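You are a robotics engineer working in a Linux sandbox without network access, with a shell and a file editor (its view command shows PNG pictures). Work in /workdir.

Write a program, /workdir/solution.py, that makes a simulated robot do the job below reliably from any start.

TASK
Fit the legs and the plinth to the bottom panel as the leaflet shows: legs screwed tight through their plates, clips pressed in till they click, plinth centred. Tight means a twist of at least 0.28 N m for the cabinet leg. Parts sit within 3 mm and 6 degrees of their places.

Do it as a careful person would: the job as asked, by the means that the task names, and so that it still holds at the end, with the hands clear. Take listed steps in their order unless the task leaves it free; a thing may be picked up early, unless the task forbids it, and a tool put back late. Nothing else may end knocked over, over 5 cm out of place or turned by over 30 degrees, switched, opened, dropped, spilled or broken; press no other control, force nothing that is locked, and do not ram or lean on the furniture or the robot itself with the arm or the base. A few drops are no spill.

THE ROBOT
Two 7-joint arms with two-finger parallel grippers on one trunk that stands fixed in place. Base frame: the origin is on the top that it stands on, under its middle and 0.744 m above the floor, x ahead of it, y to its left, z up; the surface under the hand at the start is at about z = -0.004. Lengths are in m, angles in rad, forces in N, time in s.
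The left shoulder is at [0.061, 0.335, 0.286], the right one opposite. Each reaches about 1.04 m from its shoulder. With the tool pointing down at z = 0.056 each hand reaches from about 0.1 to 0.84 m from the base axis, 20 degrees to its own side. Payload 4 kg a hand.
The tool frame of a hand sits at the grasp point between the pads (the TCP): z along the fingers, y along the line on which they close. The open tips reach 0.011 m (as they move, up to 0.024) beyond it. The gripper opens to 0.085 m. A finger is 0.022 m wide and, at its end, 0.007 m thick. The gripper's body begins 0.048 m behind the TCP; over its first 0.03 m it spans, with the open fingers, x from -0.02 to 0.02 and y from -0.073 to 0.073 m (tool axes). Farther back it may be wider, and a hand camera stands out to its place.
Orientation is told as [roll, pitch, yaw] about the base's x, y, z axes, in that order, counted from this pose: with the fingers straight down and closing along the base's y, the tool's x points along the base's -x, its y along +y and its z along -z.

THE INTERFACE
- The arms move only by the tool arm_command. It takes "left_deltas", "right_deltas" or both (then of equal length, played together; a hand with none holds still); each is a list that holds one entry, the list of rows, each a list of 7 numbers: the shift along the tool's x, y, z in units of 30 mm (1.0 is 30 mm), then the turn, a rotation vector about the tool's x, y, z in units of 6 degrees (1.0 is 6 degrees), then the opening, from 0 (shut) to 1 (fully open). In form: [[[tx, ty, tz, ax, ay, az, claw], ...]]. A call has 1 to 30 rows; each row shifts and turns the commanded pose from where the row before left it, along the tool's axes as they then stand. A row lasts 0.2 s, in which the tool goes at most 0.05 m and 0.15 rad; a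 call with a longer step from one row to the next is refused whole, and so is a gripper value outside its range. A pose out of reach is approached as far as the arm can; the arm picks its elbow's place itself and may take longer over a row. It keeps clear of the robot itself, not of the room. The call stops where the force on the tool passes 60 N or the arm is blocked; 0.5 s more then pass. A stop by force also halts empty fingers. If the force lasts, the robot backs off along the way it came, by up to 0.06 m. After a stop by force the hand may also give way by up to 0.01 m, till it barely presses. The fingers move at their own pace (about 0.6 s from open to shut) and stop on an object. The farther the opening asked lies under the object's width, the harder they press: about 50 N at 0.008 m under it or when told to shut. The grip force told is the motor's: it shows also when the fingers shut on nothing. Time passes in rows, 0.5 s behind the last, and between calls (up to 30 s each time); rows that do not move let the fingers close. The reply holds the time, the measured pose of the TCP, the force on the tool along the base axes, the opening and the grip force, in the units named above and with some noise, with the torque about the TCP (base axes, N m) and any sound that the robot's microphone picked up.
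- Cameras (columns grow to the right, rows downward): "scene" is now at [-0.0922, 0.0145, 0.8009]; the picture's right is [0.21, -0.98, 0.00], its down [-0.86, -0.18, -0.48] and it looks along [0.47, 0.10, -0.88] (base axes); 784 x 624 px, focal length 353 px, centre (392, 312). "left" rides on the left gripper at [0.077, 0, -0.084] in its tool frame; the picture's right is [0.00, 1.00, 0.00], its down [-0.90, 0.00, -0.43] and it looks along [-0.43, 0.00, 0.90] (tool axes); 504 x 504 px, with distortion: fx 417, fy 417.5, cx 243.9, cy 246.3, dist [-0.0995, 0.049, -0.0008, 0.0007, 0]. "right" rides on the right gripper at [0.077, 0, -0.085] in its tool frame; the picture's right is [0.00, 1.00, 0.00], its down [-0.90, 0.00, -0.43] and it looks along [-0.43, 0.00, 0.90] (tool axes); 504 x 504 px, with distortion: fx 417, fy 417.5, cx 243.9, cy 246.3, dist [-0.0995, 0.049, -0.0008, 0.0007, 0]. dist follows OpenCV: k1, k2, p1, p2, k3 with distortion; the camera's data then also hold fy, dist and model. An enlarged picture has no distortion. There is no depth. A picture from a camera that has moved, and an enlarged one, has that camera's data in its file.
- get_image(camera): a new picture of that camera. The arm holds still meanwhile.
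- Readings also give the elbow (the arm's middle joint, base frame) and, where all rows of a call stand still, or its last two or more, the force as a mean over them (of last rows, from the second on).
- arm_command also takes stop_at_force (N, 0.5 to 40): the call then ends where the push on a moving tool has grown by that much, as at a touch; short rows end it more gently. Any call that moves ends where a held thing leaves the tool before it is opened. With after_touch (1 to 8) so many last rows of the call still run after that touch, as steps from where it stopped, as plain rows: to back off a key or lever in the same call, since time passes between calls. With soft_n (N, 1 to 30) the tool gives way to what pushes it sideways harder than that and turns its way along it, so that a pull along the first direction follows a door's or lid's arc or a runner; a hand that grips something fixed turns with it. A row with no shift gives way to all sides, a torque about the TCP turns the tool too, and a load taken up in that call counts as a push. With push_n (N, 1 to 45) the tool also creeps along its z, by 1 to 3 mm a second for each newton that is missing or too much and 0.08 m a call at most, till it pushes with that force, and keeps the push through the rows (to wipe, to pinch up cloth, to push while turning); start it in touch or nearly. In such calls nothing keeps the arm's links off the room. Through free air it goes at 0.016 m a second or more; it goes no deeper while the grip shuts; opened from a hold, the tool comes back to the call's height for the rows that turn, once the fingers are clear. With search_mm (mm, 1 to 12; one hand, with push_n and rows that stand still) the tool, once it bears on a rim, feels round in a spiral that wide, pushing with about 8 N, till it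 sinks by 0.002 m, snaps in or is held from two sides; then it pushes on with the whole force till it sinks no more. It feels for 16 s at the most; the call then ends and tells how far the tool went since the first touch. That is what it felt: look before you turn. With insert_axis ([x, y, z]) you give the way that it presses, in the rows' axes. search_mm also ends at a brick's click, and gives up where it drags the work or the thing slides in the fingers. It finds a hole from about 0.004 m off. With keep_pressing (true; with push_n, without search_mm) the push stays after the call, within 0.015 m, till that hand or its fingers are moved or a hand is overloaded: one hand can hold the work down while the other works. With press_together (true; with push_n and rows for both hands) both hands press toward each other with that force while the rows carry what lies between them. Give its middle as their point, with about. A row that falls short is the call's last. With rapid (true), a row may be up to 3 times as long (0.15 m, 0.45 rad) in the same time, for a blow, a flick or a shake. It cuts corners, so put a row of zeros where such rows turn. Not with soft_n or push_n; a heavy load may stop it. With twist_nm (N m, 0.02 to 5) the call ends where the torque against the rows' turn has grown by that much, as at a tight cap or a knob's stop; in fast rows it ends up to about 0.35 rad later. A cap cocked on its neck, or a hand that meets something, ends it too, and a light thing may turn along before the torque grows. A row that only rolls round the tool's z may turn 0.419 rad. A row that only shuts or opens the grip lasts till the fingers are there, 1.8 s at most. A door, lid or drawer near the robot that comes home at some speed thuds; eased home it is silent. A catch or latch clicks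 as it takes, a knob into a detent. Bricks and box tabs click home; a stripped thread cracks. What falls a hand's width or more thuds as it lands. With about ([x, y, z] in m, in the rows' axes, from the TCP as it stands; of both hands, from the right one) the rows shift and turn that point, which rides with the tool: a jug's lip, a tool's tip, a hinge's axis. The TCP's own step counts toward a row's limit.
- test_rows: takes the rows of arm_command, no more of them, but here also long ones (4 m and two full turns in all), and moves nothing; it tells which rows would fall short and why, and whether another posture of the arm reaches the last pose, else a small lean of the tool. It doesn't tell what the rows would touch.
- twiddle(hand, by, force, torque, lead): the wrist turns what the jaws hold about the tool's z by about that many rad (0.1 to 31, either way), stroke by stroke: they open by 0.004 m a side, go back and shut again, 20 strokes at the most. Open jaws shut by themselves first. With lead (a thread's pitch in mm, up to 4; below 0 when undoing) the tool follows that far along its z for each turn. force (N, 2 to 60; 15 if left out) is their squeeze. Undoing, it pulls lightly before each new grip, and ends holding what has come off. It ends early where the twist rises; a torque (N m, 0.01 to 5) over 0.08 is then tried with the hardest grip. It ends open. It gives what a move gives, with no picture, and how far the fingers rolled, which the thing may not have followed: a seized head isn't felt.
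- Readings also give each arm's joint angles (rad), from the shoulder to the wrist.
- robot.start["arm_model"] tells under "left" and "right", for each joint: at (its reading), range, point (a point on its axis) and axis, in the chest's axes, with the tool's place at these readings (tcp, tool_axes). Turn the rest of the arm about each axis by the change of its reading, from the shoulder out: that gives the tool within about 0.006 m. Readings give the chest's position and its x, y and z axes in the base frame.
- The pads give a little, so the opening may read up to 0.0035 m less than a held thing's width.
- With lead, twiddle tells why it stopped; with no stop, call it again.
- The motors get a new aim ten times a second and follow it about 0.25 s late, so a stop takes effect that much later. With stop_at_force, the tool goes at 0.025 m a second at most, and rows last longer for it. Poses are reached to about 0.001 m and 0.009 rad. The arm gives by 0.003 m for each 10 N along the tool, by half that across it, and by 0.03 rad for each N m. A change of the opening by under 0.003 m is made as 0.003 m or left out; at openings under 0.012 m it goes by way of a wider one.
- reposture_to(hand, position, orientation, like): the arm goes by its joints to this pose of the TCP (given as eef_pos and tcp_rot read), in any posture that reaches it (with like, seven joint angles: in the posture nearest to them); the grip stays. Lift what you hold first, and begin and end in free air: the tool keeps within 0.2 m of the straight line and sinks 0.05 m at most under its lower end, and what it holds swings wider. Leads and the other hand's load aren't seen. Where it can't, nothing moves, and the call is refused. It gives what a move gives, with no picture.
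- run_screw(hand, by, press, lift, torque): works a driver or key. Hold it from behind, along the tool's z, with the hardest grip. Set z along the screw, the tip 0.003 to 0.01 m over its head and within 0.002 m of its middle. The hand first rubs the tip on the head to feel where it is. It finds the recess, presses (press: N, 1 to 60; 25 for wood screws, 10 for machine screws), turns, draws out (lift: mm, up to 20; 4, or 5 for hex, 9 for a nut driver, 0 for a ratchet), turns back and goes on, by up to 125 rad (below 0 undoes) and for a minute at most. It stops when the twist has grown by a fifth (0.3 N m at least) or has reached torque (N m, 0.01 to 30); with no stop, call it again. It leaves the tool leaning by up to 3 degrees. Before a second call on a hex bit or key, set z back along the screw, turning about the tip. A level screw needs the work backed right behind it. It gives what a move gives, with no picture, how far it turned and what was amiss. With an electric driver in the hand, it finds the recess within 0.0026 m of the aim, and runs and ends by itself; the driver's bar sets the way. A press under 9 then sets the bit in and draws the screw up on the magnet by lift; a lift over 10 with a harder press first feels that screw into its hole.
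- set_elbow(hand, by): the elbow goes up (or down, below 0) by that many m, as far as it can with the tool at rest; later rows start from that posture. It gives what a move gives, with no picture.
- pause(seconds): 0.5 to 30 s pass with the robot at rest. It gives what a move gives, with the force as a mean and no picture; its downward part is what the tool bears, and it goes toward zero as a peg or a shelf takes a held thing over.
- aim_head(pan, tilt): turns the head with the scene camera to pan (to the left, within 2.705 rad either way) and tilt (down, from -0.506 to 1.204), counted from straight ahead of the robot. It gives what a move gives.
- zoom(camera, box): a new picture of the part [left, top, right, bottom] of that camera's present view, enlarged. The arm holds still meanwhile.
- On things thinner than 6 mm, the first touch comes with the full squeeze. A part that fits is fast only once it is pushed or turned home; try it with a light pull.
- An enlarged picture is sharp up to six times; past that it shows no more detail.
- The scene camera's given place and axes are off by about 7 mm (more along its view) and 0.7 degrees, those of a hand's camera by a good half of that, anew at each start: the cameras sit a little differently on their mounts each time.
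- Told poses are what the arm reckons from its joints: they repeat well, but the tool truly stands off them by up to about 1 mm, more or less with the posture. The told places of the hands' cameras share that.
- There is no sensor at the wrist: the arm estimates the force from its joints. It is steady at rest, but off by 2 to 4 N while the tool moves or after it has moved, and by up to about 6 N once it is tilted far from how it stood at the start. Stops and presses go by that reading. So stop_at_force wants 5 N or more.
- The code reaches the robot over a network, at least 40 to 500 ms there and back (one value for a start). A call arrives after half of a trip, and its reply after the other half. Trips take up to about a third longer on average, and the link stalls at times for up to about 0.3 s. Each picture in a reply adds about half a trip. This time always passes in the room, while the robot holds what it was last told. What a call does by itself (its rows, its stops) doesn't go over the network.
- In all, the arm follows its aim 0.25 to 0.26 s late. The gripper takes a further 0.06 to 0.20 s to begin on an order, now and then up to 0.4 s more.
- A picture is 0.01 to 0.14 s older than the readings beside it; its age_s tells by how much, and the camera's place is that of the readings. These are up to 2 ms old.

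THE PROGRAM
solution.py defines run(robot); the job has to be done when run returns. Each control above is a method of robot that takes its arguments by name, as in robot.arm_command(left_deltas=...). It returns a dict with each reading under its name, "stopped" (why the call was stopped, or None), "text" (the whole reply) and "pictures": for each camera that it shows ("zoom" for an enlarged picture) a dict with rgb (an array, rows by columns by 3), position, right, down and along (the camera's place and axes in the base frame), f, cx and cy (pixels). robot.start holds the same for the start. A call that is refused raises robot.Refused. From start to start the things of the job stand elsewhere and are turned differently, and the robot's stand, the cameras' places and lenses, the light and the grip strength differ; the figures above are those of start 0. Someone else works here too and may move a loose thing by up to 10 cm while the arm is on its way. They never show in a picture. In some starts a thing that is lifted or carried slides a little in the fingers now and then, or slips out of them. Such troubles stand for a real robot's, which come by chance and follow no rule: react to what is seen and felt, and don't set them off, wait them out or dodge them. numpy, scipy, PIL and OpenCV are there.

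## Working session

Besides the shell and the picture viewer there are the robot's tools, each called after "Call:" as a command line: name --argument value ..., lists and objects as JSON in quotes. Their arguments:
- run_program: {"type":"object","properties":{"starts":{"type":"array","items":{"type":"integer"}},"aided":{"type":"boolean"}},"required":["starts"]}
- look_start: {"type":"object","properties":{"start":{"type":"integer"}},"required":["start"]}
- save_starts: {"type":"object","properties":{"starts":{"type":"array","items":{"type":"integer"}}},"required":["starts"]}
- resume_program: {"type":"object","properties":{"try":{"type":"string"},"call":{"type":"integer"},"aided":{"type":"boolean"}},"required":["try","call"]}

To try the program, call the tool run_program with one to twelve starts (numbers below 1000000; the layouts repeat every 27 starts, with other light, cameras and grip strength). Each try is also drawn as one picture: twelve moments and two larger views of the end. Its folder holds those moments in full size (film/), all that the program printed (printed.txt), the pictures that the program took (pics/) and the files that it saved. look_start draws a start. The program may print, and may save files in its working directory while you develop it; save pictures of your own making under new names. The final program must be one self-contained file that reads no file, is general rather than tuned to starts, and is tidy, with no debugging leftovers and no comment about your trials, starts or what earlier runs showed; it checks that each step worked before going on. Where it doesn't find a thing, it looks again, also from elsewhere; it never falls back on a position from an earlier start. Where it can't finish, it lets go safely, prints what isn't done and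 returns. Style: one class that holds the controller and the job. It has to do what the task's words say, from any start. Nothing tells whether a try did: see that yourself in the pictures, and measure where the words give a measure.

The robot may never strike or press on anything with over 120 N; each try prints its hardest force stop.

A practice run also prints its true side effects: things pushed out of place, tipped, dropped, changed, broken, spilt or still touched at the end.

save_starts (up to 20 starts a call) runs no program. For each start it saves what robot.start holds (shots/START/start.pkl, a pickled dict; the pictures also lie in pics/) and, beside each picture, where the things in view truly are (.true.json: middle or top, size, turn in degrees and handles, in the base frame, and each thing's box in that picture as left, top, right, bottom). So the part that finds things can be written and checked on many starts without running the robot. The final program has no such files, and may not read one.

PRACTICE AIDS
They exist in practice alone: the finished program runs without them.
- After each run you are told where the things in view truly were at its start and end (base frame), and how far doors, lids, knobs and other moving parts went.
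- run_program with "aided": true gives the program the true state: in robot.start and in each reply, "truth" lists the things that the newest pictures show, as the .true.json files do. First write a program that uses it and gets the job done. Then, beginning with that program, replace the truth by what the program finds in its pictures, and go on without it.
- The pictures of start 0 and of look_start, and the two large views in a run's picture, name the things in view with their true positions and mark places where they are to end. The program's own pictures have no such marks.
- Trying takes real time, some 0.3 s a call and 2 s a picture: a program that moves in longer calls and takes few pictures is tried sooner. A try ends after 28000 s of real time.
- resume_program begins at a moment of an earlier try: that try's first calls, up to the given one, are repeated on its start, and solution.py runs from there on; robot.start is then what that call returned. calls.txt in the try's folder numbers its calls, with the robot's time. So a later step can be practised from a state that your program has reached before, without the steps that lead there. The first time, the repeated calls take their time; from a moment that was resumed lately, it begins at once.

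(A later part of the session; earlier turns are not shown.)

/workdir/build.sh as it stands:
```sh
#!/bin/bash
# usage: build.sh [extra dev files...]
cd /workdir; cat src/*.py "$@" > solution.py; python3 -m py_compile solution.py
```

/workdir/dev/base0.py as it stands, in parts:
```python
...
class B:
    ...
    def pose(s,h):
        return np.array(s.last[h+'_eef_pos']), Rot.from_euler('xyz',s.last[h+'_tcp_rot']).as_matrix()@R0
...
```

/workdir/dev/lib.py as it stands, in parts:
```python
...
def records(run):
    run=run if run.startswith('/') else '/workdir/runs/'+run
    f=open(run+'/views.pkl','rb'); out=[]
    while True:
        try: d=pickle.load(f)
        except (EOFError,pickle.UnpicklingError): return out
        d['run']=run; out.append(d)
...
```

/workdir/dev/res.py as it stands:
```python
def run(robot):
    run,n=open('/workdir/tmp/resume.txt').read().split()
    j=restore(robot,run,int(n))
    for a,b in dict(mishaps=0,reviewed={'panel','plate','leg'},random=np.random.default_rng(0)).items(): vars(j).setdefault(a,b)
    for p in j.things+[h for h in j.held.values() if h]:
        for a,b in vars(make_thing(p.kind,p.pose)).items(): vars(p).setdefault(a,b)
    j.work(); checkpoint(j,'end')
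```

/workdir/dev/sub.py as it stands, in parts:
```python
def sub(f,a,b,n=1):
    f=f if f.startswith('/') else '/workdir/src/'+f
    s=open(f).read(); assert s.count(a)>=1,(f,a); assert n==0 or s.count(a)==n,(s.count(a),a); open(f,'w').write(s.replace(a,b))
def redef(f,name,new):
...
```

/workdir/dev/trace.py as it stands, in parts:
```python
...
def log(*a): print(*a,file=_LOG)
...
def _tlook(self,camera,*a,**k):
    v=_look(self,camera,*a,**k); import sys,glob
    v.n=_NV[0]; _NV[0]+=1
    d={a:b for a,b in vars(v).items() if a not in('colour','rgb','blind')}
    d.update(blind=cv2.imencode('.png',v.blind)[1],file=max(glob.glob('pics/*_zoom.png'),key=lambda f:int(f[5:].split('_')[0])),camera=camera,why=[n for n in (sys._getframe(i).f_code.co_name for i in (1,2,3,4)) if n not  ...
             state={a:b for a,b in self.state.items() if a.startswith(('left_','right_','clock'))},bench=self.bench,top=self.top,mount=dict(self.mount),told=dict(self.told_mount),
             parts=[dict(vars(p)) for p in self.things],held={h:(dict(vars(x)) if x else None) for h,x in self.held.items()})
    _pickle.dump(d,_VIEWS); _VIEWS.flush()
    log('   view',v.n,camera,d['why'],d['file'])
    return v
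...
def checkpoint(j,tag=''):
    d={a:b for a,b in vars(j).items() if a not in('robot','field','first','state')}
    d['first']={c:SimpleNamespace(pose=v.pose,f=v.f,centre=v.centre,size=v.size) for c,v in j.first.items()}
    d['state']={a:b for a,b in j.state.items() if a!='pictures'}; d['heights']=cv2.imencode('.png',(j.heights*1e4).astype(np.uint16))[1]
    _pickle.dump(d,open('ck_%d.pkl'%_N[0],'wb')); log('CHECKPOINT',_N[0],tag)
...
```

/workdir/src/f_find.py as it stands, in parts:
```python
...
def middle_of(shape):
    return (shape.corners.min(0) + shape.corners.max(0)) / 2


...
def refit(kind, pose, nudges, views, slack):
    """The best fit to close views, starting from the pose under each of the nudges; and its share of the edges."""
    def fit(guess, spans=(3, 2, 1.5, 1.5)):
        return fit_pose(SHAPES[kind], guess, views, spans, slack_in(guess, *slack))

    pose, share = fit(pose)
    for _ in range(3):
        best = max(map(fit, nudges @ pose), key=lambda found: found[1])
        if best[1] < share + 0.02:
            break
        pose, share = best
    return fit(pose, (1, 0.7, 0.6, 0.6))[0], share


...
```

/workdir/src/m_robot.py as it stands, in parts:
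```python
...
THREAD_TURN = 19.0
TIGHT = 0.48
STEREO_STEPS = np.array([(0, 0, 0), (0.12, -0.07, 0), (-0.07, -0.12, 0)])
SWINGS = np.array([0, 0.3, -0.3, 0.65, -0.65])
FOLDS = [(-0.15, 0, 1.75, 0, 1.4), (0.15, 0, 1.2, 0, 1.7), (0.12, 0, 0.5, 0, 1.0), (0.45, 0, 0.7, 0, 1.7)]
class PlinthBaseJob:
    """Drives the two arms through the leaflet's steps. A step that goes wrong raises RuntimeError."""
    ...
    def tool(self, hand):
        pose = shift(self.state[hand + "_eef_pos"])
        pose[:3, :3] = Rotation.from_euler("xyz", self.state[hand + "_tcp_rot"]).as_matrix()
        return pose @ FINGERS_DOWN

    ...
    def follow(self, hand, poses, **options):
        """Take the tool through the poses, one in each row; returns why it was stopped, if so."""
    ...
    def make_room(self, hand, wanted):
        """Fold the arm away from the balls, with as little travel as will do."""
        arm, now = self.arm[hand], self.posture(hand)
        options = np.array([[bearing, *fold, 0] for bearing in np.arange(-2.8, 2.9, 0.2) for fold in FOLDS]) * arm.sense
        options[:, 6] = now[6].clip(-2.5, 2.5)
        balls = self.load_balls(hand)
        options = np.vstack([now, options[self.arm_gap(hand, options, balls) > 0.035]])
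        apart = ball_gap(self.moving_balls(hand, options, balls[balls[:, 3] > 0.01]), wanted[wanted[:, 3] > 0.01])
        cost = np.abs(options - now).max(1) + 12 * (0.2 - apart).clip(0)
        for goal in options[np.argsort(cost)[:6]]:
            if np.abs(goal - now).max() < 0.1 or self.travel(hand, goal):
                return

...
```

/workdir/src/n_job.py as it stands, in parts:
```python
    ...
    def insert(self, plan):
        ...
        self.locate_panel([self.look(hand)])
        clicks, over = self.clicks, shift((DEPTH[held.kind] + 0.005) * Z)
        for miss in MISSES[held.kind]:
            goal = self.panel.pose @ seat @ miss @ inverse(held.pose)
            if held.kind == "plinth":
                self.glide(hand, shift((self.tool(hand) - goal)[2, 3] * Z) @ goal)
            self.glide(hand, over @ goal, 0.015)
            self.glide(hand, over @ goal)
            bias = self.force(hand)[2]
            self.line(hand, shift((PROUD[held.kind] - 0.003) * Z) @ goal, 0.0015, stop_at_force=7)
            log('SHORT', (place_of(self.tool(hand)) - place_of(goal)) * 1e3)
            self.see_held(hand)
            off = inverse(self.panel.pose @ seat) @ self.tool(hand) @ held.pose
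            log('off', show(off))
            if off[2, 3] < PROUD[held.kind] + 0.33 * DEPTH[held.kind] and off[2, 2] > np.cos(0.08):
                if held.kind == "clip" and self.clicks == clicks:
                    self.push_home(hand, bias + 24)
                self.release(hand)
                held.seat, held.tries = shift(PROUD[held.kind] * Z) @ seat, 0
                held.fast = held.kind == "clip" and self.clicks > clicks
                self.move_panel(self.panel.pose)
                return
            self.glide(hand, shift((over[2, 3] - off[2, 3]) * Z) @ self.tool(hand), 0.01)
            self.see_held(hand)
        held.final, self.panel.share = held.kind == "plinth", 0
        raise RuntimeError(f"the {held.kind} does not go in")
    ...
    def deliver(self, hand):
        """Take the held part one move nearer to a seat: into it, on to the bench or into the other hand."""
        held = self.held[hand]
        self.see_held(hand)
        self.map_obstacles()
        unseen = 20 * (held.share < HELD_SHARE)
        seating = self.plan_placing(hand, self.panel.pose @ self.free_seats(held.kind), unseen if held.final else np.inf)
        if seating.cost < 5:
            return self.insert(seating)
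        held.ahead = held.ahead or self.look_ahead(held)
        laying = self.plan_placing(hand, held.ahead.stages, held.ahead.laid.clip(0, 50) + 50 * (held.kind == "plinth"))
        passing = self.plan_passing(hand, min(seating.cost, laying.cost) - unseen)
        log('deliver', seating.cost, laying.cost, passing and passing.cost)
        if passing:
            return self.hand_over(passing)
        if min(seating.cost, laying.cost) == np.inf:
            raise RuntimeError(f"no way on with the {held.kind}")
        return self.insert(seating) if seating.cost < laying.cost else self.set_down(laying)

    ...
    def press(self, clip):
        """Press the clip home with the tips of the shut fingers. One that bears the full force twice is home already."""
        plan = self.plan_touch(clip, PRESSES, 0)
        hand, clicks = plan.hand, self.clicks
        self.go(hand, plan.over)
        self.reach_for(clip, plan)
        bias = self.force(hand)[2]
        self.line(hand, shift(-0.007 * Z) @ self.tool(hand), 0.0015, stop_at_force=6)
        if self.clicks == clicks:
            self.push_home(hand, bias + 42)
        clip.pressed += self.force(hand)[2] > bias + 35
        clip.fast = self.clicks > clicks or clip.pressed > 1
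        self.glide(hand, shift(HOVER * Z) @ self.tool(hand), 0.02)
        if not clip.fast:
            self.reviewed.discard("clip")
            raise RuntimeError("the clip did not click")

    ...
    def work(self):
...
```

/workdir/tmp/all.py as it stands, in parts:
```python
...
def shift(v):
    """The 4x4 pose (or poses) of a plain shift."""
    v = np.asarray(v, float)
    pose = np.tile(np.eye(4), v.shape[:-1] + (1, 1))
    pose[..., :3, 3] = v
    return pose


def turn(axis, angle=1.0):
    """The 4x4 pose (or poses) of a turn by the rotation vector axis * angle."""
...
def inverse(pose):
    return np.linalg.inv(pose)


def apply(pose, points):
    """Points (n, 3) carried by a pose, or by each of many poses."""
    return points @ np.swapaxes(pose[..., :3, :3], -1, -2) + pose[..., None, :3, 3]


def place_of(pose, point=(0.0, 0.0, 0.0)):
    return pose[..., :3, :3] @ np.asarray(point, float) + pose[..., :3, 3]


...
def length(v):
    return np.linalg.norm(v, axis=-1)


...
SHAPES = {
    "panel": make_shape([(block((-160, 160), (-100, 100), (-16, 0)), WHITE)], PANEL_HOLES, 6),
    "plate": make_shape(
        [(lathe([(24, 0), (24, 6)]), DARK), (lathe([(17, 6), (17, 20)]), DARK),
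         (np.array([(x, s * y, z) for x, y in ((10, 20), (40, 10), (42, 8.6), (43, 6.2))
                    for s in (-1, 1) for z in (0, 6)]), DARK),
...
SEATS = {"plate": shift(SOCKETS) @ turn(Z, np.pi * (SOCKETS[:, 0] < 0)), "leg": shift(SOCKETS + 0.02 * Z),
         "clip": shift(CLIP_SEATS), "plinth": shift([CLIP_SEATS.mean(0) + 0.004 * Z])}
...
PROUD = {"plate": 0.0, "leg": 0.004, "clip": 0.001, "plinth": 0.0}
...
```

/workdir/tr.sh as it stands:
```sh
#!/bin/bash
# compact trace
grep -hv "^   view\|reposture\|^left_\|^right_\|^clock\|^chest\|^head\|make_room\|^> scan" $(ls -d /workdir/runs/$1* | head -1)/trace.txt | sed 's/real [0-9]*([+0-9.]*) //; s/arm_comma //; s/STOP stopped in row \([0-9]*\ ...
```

```bash
cd /workdir && ./tr.sh 022_start9 170 | grep -v CHECKP | head -190
```

```text
> advance clip
> pick clip
> inspect ('clip', array([ 0.121, -0.115,  0.005]))
   #734 t=1315.0(+1.3) r p [0.1491, -0.0965, 0.1509] F [0.5, -2.8, 0.7] T [0.51, 0.1, -0.02] w 0.0851 0.0   
   #736 t=1316.2(+1.2) r p [0.1181, -0.0791, 0.1498] F [1.0, -1.5, -0.7] T [0.35, 0.24, -0.2] w 0.0851 0.0   
   #738 t=1317.8(+1.6) r p [0.1325, -0.1273, 0.1483] F [-0.7, -1.4, 0.2] T [0.32, 0.11, -0.06] w 0.0851 0.1   
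seen clip p=(120.8 -115.2 9.0) r=(61.8 -79.2 -77.7) 0.64 1.13 moved [-0.5809 -0.3944  3.378 ]
> plan_pick ('clip', array([ 0.121, -0.115,  0.009]))
pick plan left 0.8 of 5.9 p=(0.0 17.1 9.0) r=(-76.6 76.6 64.3)
   #742 t=1335.8(+1.3) l p [0.1113, -0.112, 0.1012] F [0.8, 0.1, 1.3] T [0.13, 0.1, 0.2] w 0.0483 0.0   
before grasp p=(1.3 -0.0 -0.3) r=(-0.0 -0.2 0.0) 0.84
   #744 t=1337.3(+1.5) l p [0.1123, -0.1128, 0.0609] F [-0.5, 0.6, 2.1] T [0.02, 0.08, -0.07] w 0.0483 0.2   
before grasp p=(1.2 -0.0 -0.3) r=(-0.0 -0.2 0.0) 0.82
   #746 t=1340.4(+3.1) l p [0.1117, -0.115, 0.0263] F [0.6, 1.9, 2.1] T [-0.07, 0.11, 0.08] w 0.0483 0.1 {'stop_at_force': 9}  
   #747 t=1342.2(+1.8) l p [0.1121, -0.1147, 0.0265] F [0.2, 1.2, 2.0] T [-0.04, 0.16, 0.01] w 0.0339 34.1   
   #748 t=1343.9(+1.7) l p [0.1121, -0.1138, 0.1069] F [0.9, -1.4, 0.0] T [0.37, 0.19, -0.19] w 0.0339 34.4   
> advance clip
> deliver left
in hand p=(0.3 -1.9 -0.2) r=(0.6 -0.6 -0.5) 0.86
deliver inf 6.802682694425596 5.710436175691979
> hand_over 
   #750 t=1347.7(+3.8) r p [0.3498, -0.3877, 0.3859] F [0.5, -2.2, 0.1] T [0.41, 0.11, -0.02] w 0.0325 0.0   
in hand p=(-0.5 0.4 0.4) r=(0.4 0.2 -0.1) 0.78
in hand p=(0.1 -0.0 -0.1) r=(-0.0 0.1 0.0) 0.78
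   #756 t=1358.2(+1.5) r p [0.3323, 0.064, 0.1681] F [-0.6, 0.4, -2.6] T [0.06, 0.31, 0.03] w 0.0325 0.1   
   #757 t=1360.8(+2.6) r p [0.3218, 0.0791, 0.1399] F [0.3, 0.2, -1.5] T [0.11, 0.27, 0.02] w 0.0325 0.0 {'stop_at_force': 7}  
short of the part p=(-0.8 0.6 -0.7) r=(-0.5 0.0 0.0)
   #758 t=1361.9(+1.1) r p [0.3218, 0.0792, 0.1403] F [1.3, 1.2, -2.4] T [0.25, 0.43, 0.06] w 0.0192 35.0   
   #759 t=1363.0(+1.1) l p [0.3211, 0.1044, 0.1263] F [0.9, -1.1, 0.0] T [0.26, 0.33, -0.1] w 0.0458 0.0   
   #760 t=1364.5(+1.5) l p [0.3481, 0.1746, 0.1335] F [1.2, -1.5, -0.6] T [0.4, 0.67, -0.08] w 0.0458 0.1   
> advance clip
> deliver right
in hand p=(2.0 0.5 -1.0) r=(-0.4 0.8 -0.8) 0.74
> insert 
in hand p=(0.1 0.3 0.1) r=(0.4 0.0 0.2) 0.80
panel p=(0.5 0.3 -0.0) r=(0.0 -0.0 -0.0) 0.72
   #766 t=1375.2(+2.8) r p [0.3818, -0.1517, 0.0586] F [1.5, -1.5, 1.2] T [0.33, 0.22, -0.11] w 0.0192 35.1   
   #767 t=1376.1(+0.9) r p [0.3824, -0.1522, 0.0599] F [0.9, -1.2, 1.1] T [0.27, 0.08, -0.17] w 0.0192 35.0   
   #768 t=1378.8(+2.7) r p [0.3818, -0.1521, 0.0471] F [-0.1, -0.6, 3.7] T [-0.02, 0.0, -0.05] w 0.0192 35.2 {'stop_at_force': 7}  
SHORT [-0.1923  0.0874 -0.1782]
in hand p=(0.1 -0.0 -0.0) r=(0.8 -0.2 0.3) 0.79
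off p=(0.0 -0.3 -0.2) r=(0.7 -0.2 0.6)
   #770 t=1380.5(+1.7) r p [0.382, -0.1523, 0.0469] F [-0.2, 0.1, 8.2] T [0.03, -0.01, -0.05] w 0.0192 34.6   
   #771 t=1381.6(+1.1) r p [0.382, -0.1523, 0.0468] F [-0.1, -1.6, 12.5] T [0.0, -0.03, -0.06] w 0.0192 34.1   
   #772 t=1382.7(+1.1) r p [0.3821, -0.1523, 0.0468] F [-2.2, -1.0, 17.4] T [0.01, 0.04, -0.05] w 0.0192 34.9   
   #773 t=1383.8(+1.1) r p [0.3822, -0.1524, 0.0467] F [-2.8, -1.4, 19.9] T [0.02, 0.05, -0.05] w 0.0192 35.0   
   #774 t=1384.9(+1.1) r p [0.3822, -0.1523, 0.0466] F [-3.7, -1.9, 24.8] T [-0.01, 0.08, -0.05] w 0.0192 34.9   
   #775 t=1386.0(+1.1) r p [0.3822, -0.1525, 0.0465] F [-4.5, -2.3, 29.2] T [-0.07, 0.13, -0.05] w 0.0192 34.8   
   #776 t=1388.7(+2.7) r p [0.3819, -0.1525, 0.047] F [0.5, -1.2, -1.1] T [0.12, 0.02, 0.01] w 0.0259 0.1   
   #777 t=1390.2(+1.5) r p [0.38, -0.153, 0.1083] F [-0.3, -1.4, 1.0] T [0.17, 0.03, -0.12] w 0.0259 0.1   
> advance clip
> pick clip
> inspect ('clip', array([0.146, 0.056, 0.006]))
   #780 t=1395.8(+1.5) r p [0.1606, 0.0277, 0.1513] F [3.1, 0.7, -1.5] T [-0.09, 0.49, 0.01] w 0.0851 0.1   
   #782 t=1397.0(+1.2) r p [0.1778, 0.0581, 0.1496] F [0.3, -0.2, -2.1] T [-0.01, 0.19, -0.09] w 0.0851 0.1   
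   #784 t=1398.5(+1.5) r p [0.1306, 0.0444, 0.149] F [0.8, -2.0, -1.1] T [0.36, 0.29, -0.12] w 0.0851 0.2   
seen clip p=(145.5 54.6 9.1) r=(7.5 -123.2 -123.0) 0.60 1.09 moved [-0.3927 -0.8516  3.0284]
> plan_pick ('clip', array([0.145, 0.055, 0.009]))
pick plan right 0.5 of 6.6 p=(0.0 17.4 12.0) r=(-69.3 69.3 69.3)
   #787 t=1405.6(+1.3) r p [0.1436, 0.0665, 0.1019] F [0.6, -1.3, -0.2] T [0.27, 0.13, -0.11] w 0.0483 0.1   
before grasp p=(0.6 -0.0 0.2) r=(0.0 0.1 -0.0) 0.82
   #789 t=1407.2(+1.6) r p [0.1433, 0.0665, 0.0608] F [0.4, -1.0, 0.7] T [0.14, 0.02, 0.01] w 0.0483 0.1   
before grasp p=(0.7 -0.0 0.2) r=(0.0 0.1 -0.0) 0.78
   #791 t=1410.3(+3.1) r p [0.1433, 0.0662, 0.0265] F [0.0, -1.6, 1.3] T [0.3, -0.01, -0.1] w 0.0479 0.2 {'stop_at_force': 9}  
   #792 t=1411.6(+1.3) r p [0.1433, 0.0663, 0.0268] F [0.2, -1.6, 1.6] T [0.29, 0.01, -0.1] w 0.0339 35.0   
   #793 t=1413.1(+1.5) r p [0.1435, 0.0665, 0.107] F [0.7, -1.0, -0.1] T [0.16, 0.12, -0.12] w 0.0339 34.7   
> advance clip
> deliver right
in hand p=(-0.3 -2.1 -1.0) r=(-0.3 -0.2 -0.3) 0.90
deliver inf 6.248010326639438 6.703286104787483
> hand_over 
   #795 t=1416.4(+3.3) l p [0.3484, 0.1743, 0.1333] F [0.8, -2.3, -1.3] T [0.29, 0.68, -0.13] w 0.0333 0.1   
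FAIL hand_over no clear way for the right arm
FAIL deliver no clear way for the right arm
FAIL advance no clear way for the right arm
> recover
   #796 t=1417.4(+1.0) r p [0.1435, 0.0668, 0.107] F [0.8, -0.6, 0.0] T [0.13, 0.12, -0.12] w 0.0339 34.2   
   #797 t=1418.7(+1.3) r p [0.144, 0.0668, 0.1574] F [-0.1, -3.1, -0.9] T [0.48, -0.05, -0.06] w 0.0339 34.2   
> advance clip
> deliver right
in hand p=(0.4 -0.4 -0.5) r=(-0.2 0.1 -0.0) 0.92
deliver inf 6.728437486385166 8.469893236712991
> hand_over 
   #799 t=1421.4(+2.7) l p [0.3484, 0.1743, 0.1333] F [0.8, -2.4, -1.4] T [0.28, 0.68, -0.12] w 0.0333 0.2   
in hand p=(-0.1 0.3 0.7) r=(0.8 -0.1 -0.2) 0.94
in hand p=(-0.0 0.1 0.1) r=(-0.0 0.0 -0.1) 0.94
   #806 t=1439.9(+1.5) l p [0.315, -0.0705, 0.2538] F [-0.9, 0.8, 1.8] T [0.21, 0.05, 0.11] w 0.0333 0.0   
   #807 t=1442.4(+2.5) l p [0.3202, -0.0791, 0.2195] F [1.3, 2.8, 2.6] T [-0.12, 0.21, 0.11] w 0.0329 0.0 {'stop_at_force': 7}  
short of the part p=(0.4 0.1 0.4) r=(0.0 0.4 0.2)
   #808 t=1443.7(+1.3) l p [0.3204, -0.0792, 0.2206] F [1.9, 1.2, 3.6] T [-0.15, 0.3, 0.08] w 0.0192 35.0   
   #809 t=1444.8(+1.1) r p [0.3349, -0.0998, 0.2016] F [0.5, 0.9, -4.9] T [0.39, 0.82, 0.13] w 0.0458 0.1   
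   #810 t=1446.4(+1.6) r p [0.3755, -0.1597, 0.2232] F [1.8, 1.3, -6.1] T [0.45, 0.92, 0.45] w 0.0458 0.0   
> advance clip
> deliver left
in hand p=(-0.3 0.4 -0.1) r=(-0.7 -0.6 0.3) 0.74
> insert 
in hand p=(-0.2 0.3 0.1) r=(0.6 -0.4 -0.4) 0.73
panel p=(0.5 0.8 0.0) r=(-0.0 -0.0 -0.1) 0.69
   #816 t=1456.3(+2.6) l p [0.3859, -0.0555, 0.065] F [0.7, 0.7, 1.8] T [-0.08, 0.07, -0.09] w 0.0189 34.6   
   #817 t=1457.2(+0.9) l p [0.3859, -0.0548, 0.0645] F [0.0, 1.2, 2.1] T [-0.16, 0.0, -0.02] w 0.0189 34.6   
   #818 t=1460.0(+2.8) l p [0.3866, -0.0553, 0.0533] F [-2.3, 2.4, 4.3] T [0.07, -0.08, -0.01] w 0.0189 35.0 {'stop_at_force': 7}  
SHORT [ 0.6172 -0.0056  0.4625]
in hand p=(0.0 -0.7 -0.0) r=(-0.1 0.0 -0.1) 0.74
off p=(-0.0 -0.2 0.5) r=(-0.3 0.1 -0.1)
   #820 t=1461.7(+1.7) l p [0.3866, -0.0553, 0.0533] F [-3.2, 3.3, 8.1] T [0.1, -0.09, -0.01] w 0.0189 35.3   
   #821 t=1462.8(+1.1) l p [0.3867, -0.0553, 0.0532] F [-3.9, 4.4, 12.0] T [0.1, -0.06, 0.01] w 0.0189 35.1   
   #822 t=1463.9(+1.1) l p [0.3867, -0.0553, 0.0531] F [-4.9, 5.5, 15.7] T [0.11, -0.07, 0.01] w 0.0189 34.6   
   #823 t=1465.0(+1.1) l p [0.3867, -0.0553, 0.053] F [-5.8, 6.4, 19.5] T [0.14, -0.04, 0.01] w 0.0189 34.8   
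   #824 t=1466.1(+1.1) l p [0.3867, -0.0554, 0.053] F [-6.5, 7.5, 23.2] T [0.16, -0.02, 0.01] w 0.0189 34.5   
   #825 t=1467.2(+1.1) l p [0.3868, -0.0554, 0.0529] F [-7.4, 8.5, 26.9] T [0.23, 0.04, 0.0] w 0.0189 34.8   
   #826 t=1469.8(+2.6) l p [0.3866, -0.0553, 0.0534] F [-0.4, 1.2, 2.2] T [-0.15, 0.06, 0.09] w 0.0259 0.0   
   #827 t=1471.2(+1.4) l p [0.3864, -0.0547, 0.1142] F [0.5, 1.0, 0.5] T [-0.15, 0.08, -0.07] w 0.0259 0.1   
> advance clip
> review clip
   #830 t=1478.6(+1.3) r p [0.3123, -0.1352, 0.2929] F [1.9, -1.8, -0.2] T [0.26, 0.26, -0.08] w 0.0847 0.1   
   #832 t=1480.1(+1.5) r p [0.3367, -0.0912, 0.2903] F [1.1, -0.4, -1.8] T [0.14, 0.35, 0.07] w 0.0847 0.1   
   #834 t=1481.5(+1.4) r p [0.2689, -0.1112, 0.2897] F [1.4, -1.2, -1.8] T [0.32, 0.36, -0.03] w 0.0847 0.1   
panel p=(1.0 -0.8 0.1) r=(-0.0 -0.0 0.2) 0.92
review clip p=(-0.3 0.4 -0.0) r=(0.0 -0.0 0.8) 0.61
review clip p=(0.5 0.4 -0.0) r=(0.0 0.0 -0.4) 0.63
> advance clip
> press ('clip', array([ 0.382, -0.153,  0.016]))
   #837 t=1487.2(+1.5) r p [0.3816, -0.1515, 0.1413] F [1.0, -1.4, 1.8] T [0.18, 0.23, -0.04] w 0.0 27.7   
before grasp p=(0.4 -0.2 -0.0) r=(-0.0 0.0 0.8) 0.75
   #839 t=1488.7(+1.5) r p [0.3819, -0.1536, 0.1004] F [1.2, -0.9, 1.5] T [0.23, 0.24, -0.06] w 0.0 27.8   
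before grasp p=(0.4 -0.1 -0.0) r=(-0.0 0.0 0.9) 0.76
   #841 t=1491.7(+3.0) r p [0.3815, -0.1522, 0.0666] F [1.7, -2.4, 0.0] T [0.42, 0.29, -0.09] w 0.0 28.2 {'stop_at_force': 9}  
   #842 t=1493.3(+1.6) r p [0.3821, -0.1519, 0.0641] F [1.3, -3.8, 1.1] T [0.61, 0.3, -0.13] w 0.0 25.0 {'stop_at_force': 6} STOP 4 the force on the tool changed 
   #843 t=1494.4(+1.1) r p [0.3825, -0.1517, 0.064] F [0.1, -3.8, 5.4] T [0.57, 0.24, -0.13] w 0.0 25.0   
   #844 t=1495.5(+1.1) r p [0.3825, -0.1516, 0.0639] F [-0.8, -4.5, 10.3] T [0.58, 0.29, -0.13] w 0.0 24.8   
   #845 t=1496.6(+1.1) r p [0.3825, -0.1516, 0.0639] F [-1.6, -5.0, 15.0] T [0.56, 0.35, -0.13] w 0.0 24.8   
   #846 t=1497.7(+1.1) r p [0.3826, -0.1515, 0.0638] F [-2.7, -5.6, 19.9] T [0.54, 0.37, -0.13] w 0.0 24.9   
   #847 t=1498.8(+1.1) r p [0.3826, -0.1515, 0.0637] F [-3.5, -6.2, 24.6] T [0.53, 0.42, -0.13] w 0.0 24.8   
   #848 t=1499.9(+1.1) r p [0.3826, -0.1514, 0.0636] F [-4.3, -6.5, 28.9] T [0.47, 0.47, -0.11] w 0.0 24.4   
   #849 t=1501.0(+1.1) r p [0.3825, -0.1514, 0.0634] F [-4.5, -6.0, 33.0] T [0.48, 0.52, -0.11] w 0.0 25.1   
   #850 t=1502.1(+1.1) r p [0.3822, -0.1519, 0.0626] F [-5.7, -6.5, 34.8] T [0.41, 0.48, -0.12] w 0.0 24.7   {'heard': 'snap'}
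   #851 t=1503.6(+1.5) r p [0.3824, -0.1523, 0.1227] F [1.5, -1.1, 0.1] T [0.19, 0.1, -0.13] w 0.0 28.2   
> advance clip
> press ('clip', array([ 0.387, -0.053,  0.016]))
   #854 t=1507.8(+0.9) r p [0.3864, -0.0518, 0.1409] F [-0.3, -0.4, 0.5] T [0.08, 0.02, -0.1] w 0.0 28.2   
before grasp p=(0.7 -0.3 -0.0) r=(-0.0 0.0 -0.0) 0.78
   #856 t=1509.1(+1.3) r p [0.3869, -0.0536, 0.1018] F [2.1, -1.9, 1.2] T [0.28, 0.31, -0.08] w 0.0 27.9   
before grasp p=(0.7 -0.2 -0.0) r=(-0.0 0.0 -0.1) 0.75
   #858 t=1512.1(+3.0) r p [0.3863, -0.0538, 0.0652] F [-0.3, 0.2, 1.4] T [0.08, 0.07, -0.09] w 0.0 28.1 {'stop_at_force': 9}  
   #859 t=1513.8(+1.7) r p [0.3866, -0.0536, 0.0637] F [0.6, -0.8, 2.4] T [0.13, 0.18, -0.12] w 0.0 25.1 {'stop_at_force': 6} STOP 5 the force on the tool changed 
   #860 t=1514.9(+1.1) r p [0.3867, -0.0534, 0.0637] F [-0.1, -1.2, 6.3] T [0.1, 0.22, -0.12] w 0.0 24.1   
   #861 t=1516.0(+1.1) r p [0.3867, -0.0532, 0.0636] F [-1.3, -2.1, 10.7] T [0.09, 0.23, -0.12] w 0.0 24.9   
   #862 t=1517.1(+1.1) r p [0.3869, -0.0531, 0.0638] F [-2.3, -2.8, 15.1] T [0.04, 0.26, -0.12] w 0.0 25.2   
   #863 t=1518.2(+1.1) r p [0.387, -0.053, 0.0637] F [-3.2, -3.8, 19.4] T [0.03, 0.29, -0.13] w 0.0 24.8   
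   #864 t=1519.3(+1.1) r p [0.387, -0.053, 0.0637] F [-4.0, -4.4, 23.7] T [-0.02, 0.31, -0.13] w 0.0 24.6   
   #865 t=1520.4(+1.1) r p [0.3869, -0.0531, 0.0636] F [-4.0, -4.1, 27.3] T [0.0, 0.31, -0.13] w 0.0 25.1   
   #866 t=1521.5(+1.1) r p [0.387, -0.053, 0.0636] F [-5.0, -4.8, 31.9] T [-0.06, 0.33, -0.13] w 0.0 25.0   
   #867 t=1522.6(+1.1) r p [0.387, -0.0529, 0.0635] F [-5.8, -5.3, 36.1] T [-0.1, 0.36, -0.13] w 0.0 25.1   
   #868 t=1524.1(+1.5) r p [0.3869, -0.0534, 0.1233] F [-0.3, -0.7, 0.5] T [0.19, -0.01, -0.12] w 0.0 28.1   
FAIL press the clip did not click
FAIL advance the clip did not click
> recover
> advance clip
> review clip
   #871 t=1532.4(+1.5) l p [0.3164, -0.0622, 0.2934] F [2.0, 0.3, 1.1] T [0.16, 0.4, 0.03] w 0.0851 0.0   
   #873 t=1533.8(+1.4) l p [0.2662, -0.0622, 0.2911] F [1.0, 0.7, 0.5] T [0.11, 0.04, 0.04] w 0.0851 0.1   
   #875 t=1535.4(+1.6) l p [0.3169, -0.1116, 0.2895] F [0.2, 1.7, 0.9] T [-0.13, 0.06, 0.02] w 0.0851 0.0   
panel p=(-1.0 1.0 1.3) r=(-0.0 -0.0 -0.0) 0.92
review clip p=(-0.4 -0.2 -0.0) r=(0.0 -0.0 0.5) 0.58
review clip p=(0.7 -0.1 -0.0) r=(0.0 0.0 -0.5) 0.59
> advance clip
> press ('clip', array([ 0.386, -0.054,  0.018]))
   #879 t=1543.5(+0.8) r p [0.3805, -0.0564, 0.1461] F [1.2, -1.4, -0.2] T [0.26, 0.13, -0.1] w 0.0 27.7   
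before grasp p=(-0.6 -0.2 -0.0) r=(0.0 -0.0 -0.1) 0.73
   #881 t=1545.1(+1.6) r p [0.3855, -0.0529, 0.1025] F [1.3, -0.7, 0.2] T [0.15, 0.22, -0.06] w 0.0 28.2   
before grasp p=(-0.5 -0.1 -0.0) r=(0.0 0.0 -0.0) 0.69
   #883 t=1548.2(+3.1) r p [0.3857, -0.0534, 0.0665] F [2.0, -2.4, 1.5] T [0.42, 0.26, 0.02] w 0.0 28.3 {'stop_at_force': 9}  
   #884 t=1549.9(+1.7) r p [0.3862, -0.0528, 0.0642] F [0.8, -1.9, 2.5] T [0.26, 0.13, -0.02] w 0.0 28.3 {'stop_at_force': 6} STOP 5 the force on the tool changed 
   #885 t=1551.0(+1.1) r p [0.3863, -0.0528, 0.0641] F [0.9, -1.9, 5.5] T [0.27, 0.11, -0.03] w 0.0 25.0   
   #886 t=1552.1(+1.1) r p [0.3864, -0.0527, 0.0641] F [0.2, -2.4, 9.9] T [0.23, 0.13, -0.03] w 0.0 25.5   
   #887 t=1553.2(+1.1) r p [0.3865, -0.0526, 0.064] F [-0.9, -3.4, 14.4] T [0.21, 0.15, -0.03] w 0.0 24.9   
   #888 t=1554.3(+1.1) r p [0.3865, -0.0526, 0.0639] F [-1.6, -4.3, 18.8] T [0.2, 0.22, -0.03] w 0.0 24.9   
   #889 t=1555.4(+1.1) r p [0.3866, -0.0525, 0.0639] F [-2.6, -5.1, 23.1] T [0.17, 0.23, -0.03] w 0.0 24.7   
   #890 t=1556.5(+1.1) r p [0.3866, -0.0524, 0.0639] F [-3.3, -6.0, 27.6] T [0.15, 0.27, -0.03] w 0.0 25.1   
   #891 t=1557.6(+1.1) r p [0.3866, -0.0524, 0.0638] F [-4.3, -6.7, 32.1] T [0.12, 0.29, -0.03] w 0.0 24.6   
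   #892 t=1558.7(+1.1) r p [0.3868, -0.0521, 0.0636] F [-5.0, -7.4, 36.1] T [0.1, 0.33, -0.04] w 0.0 24.7   
   #893 t=1560.2(+1.5) r p [0.3865, -0.053, 0.1238] F [-0.3, -0.1, -0.1] T [0.17, -0.02, -0.09] w 0.0 27.8   
FAIL press the clip did not click
FAIL advance the clip did not click
> recover
> advance clip
> review clip
   #897 t=1569.9(+1.4) l p [0.2548, -0.0931, 0.2893] F [1.3, 1.6, 0.5] T [-0.15, 0.27, 0.01] w 0.0851 0.1   
   #899 t=1572.0(+2.1) l p [0.3235, -0.1116, 0.2885] F [-0.4, 0.7, 0.3] T [0.09, -0.02, 0.05] w 0.0851 0.1   
panel p=(-0.0 0.5 -0.0) r=(0.0 -0.0 -0.0) 0.92
```

View /workdir/runs/022_start9/film.png

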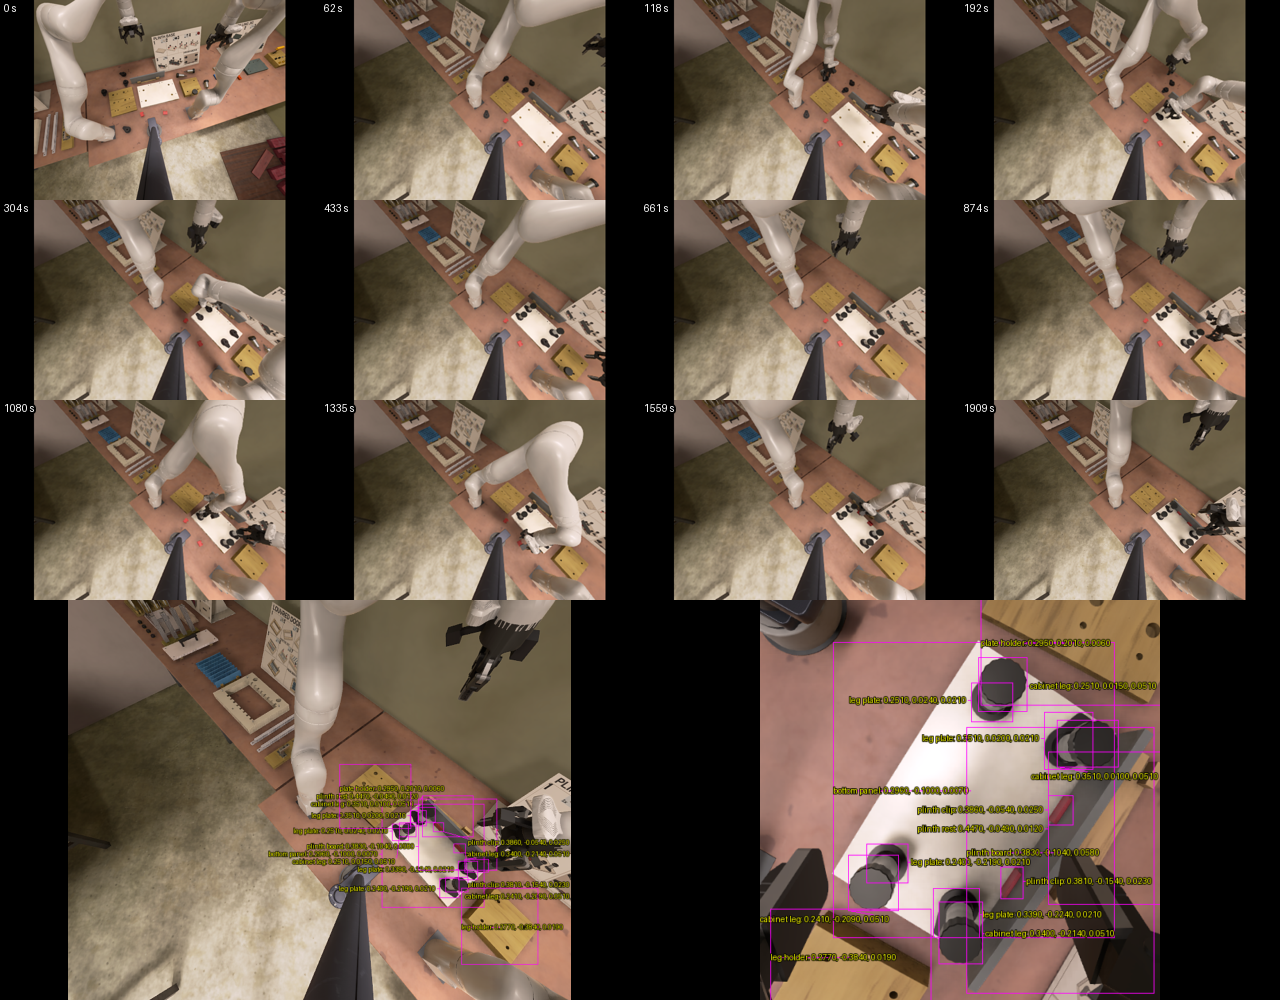

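```bash
cd /workdir && ./tr.sh 022_start9 170 | grep -v CHECKP | sed -n '/advance plinth/,$p'; grep -A6 "deliver inf 6.24" runs/022_start9/trace.txt | cut -c1-200
```

```text
> advance plinth
> pick plinth
> inspect ('plinth', array([ 0.449, -0.047,  0.008]))
   #1062 t=1839.6(+1.5) r p [0.4808, -0.0702, 0.3005] F [1.1, -2.2, -0.5] T [0.4, 0.35, -0.15] w 0.0851 0.1   
   #1064 t=1841.0(+1.4) r p [0.4801, -0.0195, 0.2986] F [2.9, -1.5, -0.8] T [0.21, 0.49, -0.11] w 0.0851 0.1   
   #1066 t=1842.6(+1.6) r p [0.4312, -0.0715, 0.2967] F [0.8, -0.1, -1.0] T [0.16, 0.24, -0.06] w 0.0851 0.0   
seen plinth p=(449.2 -47.9 2.8) r=(-0.0 -0.0 91.5) 0.79 0.79 moved [ 0.636  -0.6781 -4.8457]
> plan_pick ('plinth', array([ 0.449, -0.048,  0.003]))
pick plan left 0.1 of 0.1 p=(0.0 0.0 75.6) r=(0.0 0.0 0.0)
   #1070 t=1850.3(+1.5) l p [0.4478, -0.0489, 0.1532] F [0.7, 1.5, 0.7] T [-0.03, 0.1, 0.05] w 0.0241 0.0   
before grasp p=(-0.0 -0.5 0.0) r=(0.0 0.0 -0.0) 0.78
   #1072 t=1851.6(+1.3) l p [0.4496, -0.0479, 0.1135] F [0.4, 0.0, 1.6] T [0.12, 0.11, -0.05] w 0.0241 0.1   
before grasp p=(-0.0 -0.5 0.0) r=(0.0 0.0 -0.0) 0.80
   #1074 t=1854.5(+2.9) l p [0.4482, -0.0468, 0.0781] F [-0.5, 0.1, 0.9] T [0.03, -0.03, 0.01] w 0.0241 0.0 {'stop_at_force': 9}  
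   #1075 t=1855.6(+1.1) l p [0.449, -0.0476, 0.0786] F [-1.7, 0.5, 2.2] T [-0.03, -0.28, 0.05] w 0.0101 34.9   
   #1076 t=1857.3(+1.7) l p [0.4487, -0.0476, 0.1584] F [-0.1, 0.7, -0.4] T [0.27, -0.02, 0.3] w 0.0101 34.7   
> advance plinth
> deliver left
in hand p=(-3.0 0.1 0.8) r=(-0.1 0.4 0.0) 0.85
> insert 
in hand p=(3.0 -0.0 0.0) r=(0.0 -1.1 -0.1) 0.85
   #1080 t=1860.8(+1.6) l p [0.3514, -0.106, 0.2004] F [0.5, 0.8, 0.4] T [-0.01, 0.27, 0.05] w 0.0101 34.4   
panel p=(0.0 -1.6 -0.0) r=(-0.0 0.0 0.0) 0.91
   #1082 t=1862.0(+1.2) l p [0.3828, -0.1062, 0.2] F [-0.2, 0.6, -0.5] T [0.03, 0.0, 0.0] w 0.0101 34.7   
   #1083 t=1864.1(+2.1) l p [0.3855, -0.1053, 0.1203] F [-0.2, 0.8, 1.3] T [0.01, -0.17, 0.12] w 0.0101 35.2   
   #1084 t=1865.0(+0.9) l p [0.3837, -0.1054, 0.1206] F [0.0, 1.0, 1.5] T [0.06, -0.09, 0.08] w 0.0101 34.5   
   #1085 t=1869.5(+4.5) l p [0.3834, -0.1056, 0.0934] F [1.1, 0.6, 4.0] T [0.26, 0.16, 0.33] w 0.0101 34.7 {'stop_at_force': 7}  
SHORT [-0.5957  0.0969 -1.9869]
in hand p=(6.0 -0.0 -0.7) r=(0.1 -0.1 0.1) 0.84
off p=(5.6 -0.4 -2.7) r=(0.2 0.1 0.3)
   #1087 t=1871.1(+1.6) l p [0.3834, -0.1052, 0.0922] F [0.7, -0.2, 0.5] T [0.24, 0.12, 0.13] w 0.0168 0.0   
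   #1088 t=1872.6(+1.5) l p [0.3837, -0.1054, 0.1672] F [2.0, 0.3, -0.3] T [0.08, 0.28, 0.11] w 0.0168 0.0   
> advance plinth
> review plinth
   #1092 t=1879.3(+1.4) r p [0.3275, -0.073, 0.2912] F [1.5, -2.0, -1.0] T [0.38, 0.23, -0.11] w 0.0851 0.0   
   #1094 t=1880.7(+1.4) r p [0.2787, -0.1229, 0.2901] F [-0.4, -0.1, -0.1] T [0.1, 0.11, -0.08] w 0.0851 0.1   
panel p=(2.3 0.1 -1.8) r=(-0.0 -0.0 0.1) 0.96
review plinth p=(2.4 -0.0 -0.0) r=(0.0 0.0 -0.1) 0.70
> advance plinth
> centre ('plinth', array([ 0.384, -0.105,  0.019]))
   #1098 t=1888.8(+1.4) l p [0.3827, -0.1054, 0.1691] F [-0.3, 2.7, 0.0] T [-0.33, -0.02, 0.19] w 0.0196 0.1   
before grasp p=(0.7 -0.5 0.0) r=(-0.0 -0.0 0.2) 0.83
   #1100 t=1890.0(+1.2) l p [0.3837, -0.1062, 0.1297] F [-0.7, 0.2, 0.8] T [0.18, -0.01, 0.11] w 0.0196 0.0   
before grasp p=(2.5 -0.5 0.0) r=(-0.0 -0.0 0.2) 0.83
   #1102 t=1892.9(+2.9) l p [0.3836, -0.1065, 0.0943] F [1.5, 0.8, 0.9] T [-0.16, 0.2, 0.04] w 0.0196 0.1 {'stop_at_force': 9}  
   #1103 t=1894.0(+1.1) l p [0.3843, -0.1073, 0.0949] F [1.1, 1.3, 2.6] T [-0.23, -0.05, -0.04] w 0.0101 34.3   
   #1104 t=1895.1(+1.1) l p [0.3841, -0.1042, 0.0974] F [0.6, 0.2, 0.3] T [0.12, 0.05, 0.07] w 0.0101 34.7   
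   #1105 t=1897.1(+2.0) l p [0.384, -0.1044, 0.0953] F [0.2, 2.1, 1.9] T [-0.15, 0.12, -0.02] w 0.0101 34.9 {'stop_at_force': 7} STOP 5 the force on the tool changed 
   #1106 t=1898.7(+1.6) l p [0.384, -0.1044, 0.0952] F [0.3, 2.1, 1.5] T [-0.13, 0.15, 0.0] w 0.0168 0.0   
   #1107 t=1900.2(+1.5) l p [0.3838, -0.104, 0.1702] F [-0.9, 1.6, -1.7] T [-0.21, -0.13, -0.16] w 0.0168 0.0   
> advance plinth
> review plinth
   #1111 t=1907.2(+1.4) r p [0.337, -0.0897, 0.2897] F [1.1, -1.5, -0.6] T [0.22, 0.22, -0.01] w 0.0851 0.1   
   #1113 t=1908.6(+1.4) r p [0.2682, -0.1099, 0.2891] F [1.6, -0.6, -1.7] T [0.26, 0.32, 0.09] w 0.0851 0.1   
panel p=(-0.1 -0.4 -0.0) r=(-0.0 -0.0 0.0) 0.94
review plinth p=(-0.1 -0.3 -0.0) r=(0.0 0.0 0.1) 0.67
> advance plinth
> centre ('plinth', array([ 0.384, -0.102,  0.019]))
> recover
> stand_clear
deliver inf 6.248010326639438 6.703286104787483
> hand_over 
   #795 t=1416.4(+3.3) real 1646(+2.1) arm_comma l p [0.3484, 0.1743, 0.1333] F [0.8, -2.3, -1.3] T [0.29, 0.68, -0.13] w 0.0333 0.1   
> make_room left 
FAIL hand_over no clear way for the right arm
FAIL deliver no clear way for the right arm
FAIL advance no clear way for the right arm
```

```bash
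cd /workdir && ls runs/022_start9 | grep -v ck_; ls runs/022_start9/film | head -20; ls runs/022_start9/pics | tail -4; du -sh runs; df -h /workdir | tail -1
cat > tmp/ed.py <<'EOF'
exec(open('/workdir/dev/sub.py').read())
J='n_job.py'; R='m_robot.py'
redef(J,'push_home','''
    def push_home(self, hand, bias, clicks):
        """Press straight down, harder and harder, till there is a further click or the full force is reached."""
        for _ in range(14):
            force = self.force(hand) - bias
            if self.clicks > clicks or force[2] > FULL_PUSH:
                return
            step = 0.0003 * force * [1, 1, 0] - min(0.0035, 0.0004 * (FULL_PUSH + 3 - force[2])) * Z
            if self.follow(hand, shift([step / 2, step]) @ self.tool(hand)):
                return
''')
sub(J,"""                if held.kind == "clip" and self.clicks == clicks:
                    self.push_home(hand, bias + 24)
""","""                if held.kind == "clip":
                    self.push_home(hand, bias, clicks)
""")
sub(J,"bias = self.force(hand)[2]\n","bias = self.force(hand)\n",2)
sub(J,"""        if self.clicks == clicks:
            self.push_home(hand, bias + 42)
        clip.pressed += self.force(hand)[2] > bias + 35
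""","""        self.push_home(hand, bias, clicks)
        clip.pressed += (self.force(hand) - bias)[2] > FULL_PUSH - 3
""")
sub(J,"shift((PROUD[held.kind] - 0.003) * Z)","shift((PROUD[held.kind] - 0.006) * Z)")
sub(J,"        if passing:\n","        if passing and passing.cost < min(seating.cost, laying.cost) + 1.5:\n")
sub(R,"TIGHT = 0.48\n","TIGHT = 0.48\nFULL_PUSH = 50\n")
sub(R,"12 * (0.2 - apart).clip(0)\n","12 * (0.2 - apart).clip(0) + 4 * (apart < 0.05)\n")
sub('f_find.py',"key=lambda found: found[1])\n        if best[1] < share + 0.02","key=lambda found: found[1] - 3 * length(place_of(found[0] - pose)))\n        if best[1] < share + 0.02")
EOF
python3 tmp/ed.py; cat > dev/full.py <<'EOF'
def run(robot):
    j=PlinthBaseJob(robot); j.work(); checkpoint(j,'end')
EOF
./build.sh dev/trace.py dev/full.py; python3 - <<'EOF'
exec(open('/workdir/dev/lib.py').read())
d=records('022_start9')[-1]
for t in d['truth'][:14:3]: print(t)
EOF
```

```text
calls.txt
film
film.png
pics
printed.txt
solution.py
trace.txt
views.pkl
00_0s.png
01_62s.png
02_118s.png
03_192s.png
04_304s.png
05_433s.png
06_661s.png
07_874s.png
08_1080s.png
09_1335s.png
10_1559s.png
11_1909s.png
988_zoom.json
988_zoom.png
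990_zoom.json
990_zoom.png
5.1G	runs
/dev/vda        252G  6.8G   75G   9% /
{'name': 'bottom panel', 'centre': [0.296, -0.1, 0.007], 'size': [0.32, 0.2, 0.016], 'yaw': 87.0, 'tilt': 0, 'foot_top_z': [-0.001, 0.015]}
{'name': 'leg plate', 'centre': [0.251, 0.024, 0.021], 'size': [0.067, 0.048, 0.028], 'yaw': 87.0, 'tilt': 0, 'foot_top_z': [0.007, 0.035]}
{'name': 'cabinet leg', 'centre': [0.351, 0.01, 0.051], 'size': [0.042, 0.042, 0.096], 'yaw': 170.0, 'tilt': 0, 'foot_top_z': [0.003, 0.099]}
{'name': 'cabinet leg', 'centre': [0.251, 0.015, 0.051], 'size': [0.042, 0.042, 0.096], 'yaw': 136.0, 'tilt': 0, 'foot_top_z': [0.003, 0.099]}
{'name': 'plinth rest', 'centre': [0.447, -0.049, 0.012], 'size': [0.2, 0.036, 0.026], 'yaw': -89.0, 'tilt': 0, 'foot_top_z': [-0.001, 0.025]}
```

```bash
cd /workdir && grep -o "t=[0-9.]*([+0-9.]*) real [0-9]*" runs/022_start9/trace.txt | sed -n '1p;2p;$p'; sed -i "s/if a not in('colour','rgb','blind')/if a not in('colour','rgb','blind','soft')/" dev/trace.py && cat >> dev/trace.py <<'EOF'
def evaluate(j):
    tr=j.state.get('truth')
    if not tr: return
    P=[t for t in tr if t['name']=='bottom panel']
    if not P: return print('EVAL no panel in view')
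    P=P[0]; T=shift(P['centre'])@turn(Z,np.radians(P['yaw']))@shift(0.008*Z)
    if T[:3,0]@j.panel.pose[:3,0]<0: T=T@turn(Z,np.pi)
    out=''
    for name,kind in (('leg plate','plate'),('cabinet leg','leg'),('plinth clip','clip'),('plinth board','plinth')):
        C=np.array([t['centre'] for t in tr if t['name']==name] or [(9,9,9)]); C=apply(inverse(T),C)
        E=np.array([min(C-place_of(s,middle_of(SHAPES[kind])),key=length) for s in SEATS[kind]])*1e3
        out+=' %s xy%.1f z%.0f'%(kind,length(E[:,:2]).max(),np.abs(E[:,2]).max())
    print('EVAL',out); log('EVAL',out)
EOF
sed -i "s/checkpoint(j,'end')/checkpoint(j,'end'); evaluate(j)/" dev/full.py dev/res.py; ./build.sh dev/trace.py dev/full.py
```

```text
t=1310.0(+3.2) real 1554
t=1313.7(+3.7) real 1555
t=1908.6(+1.4) real 2184
```

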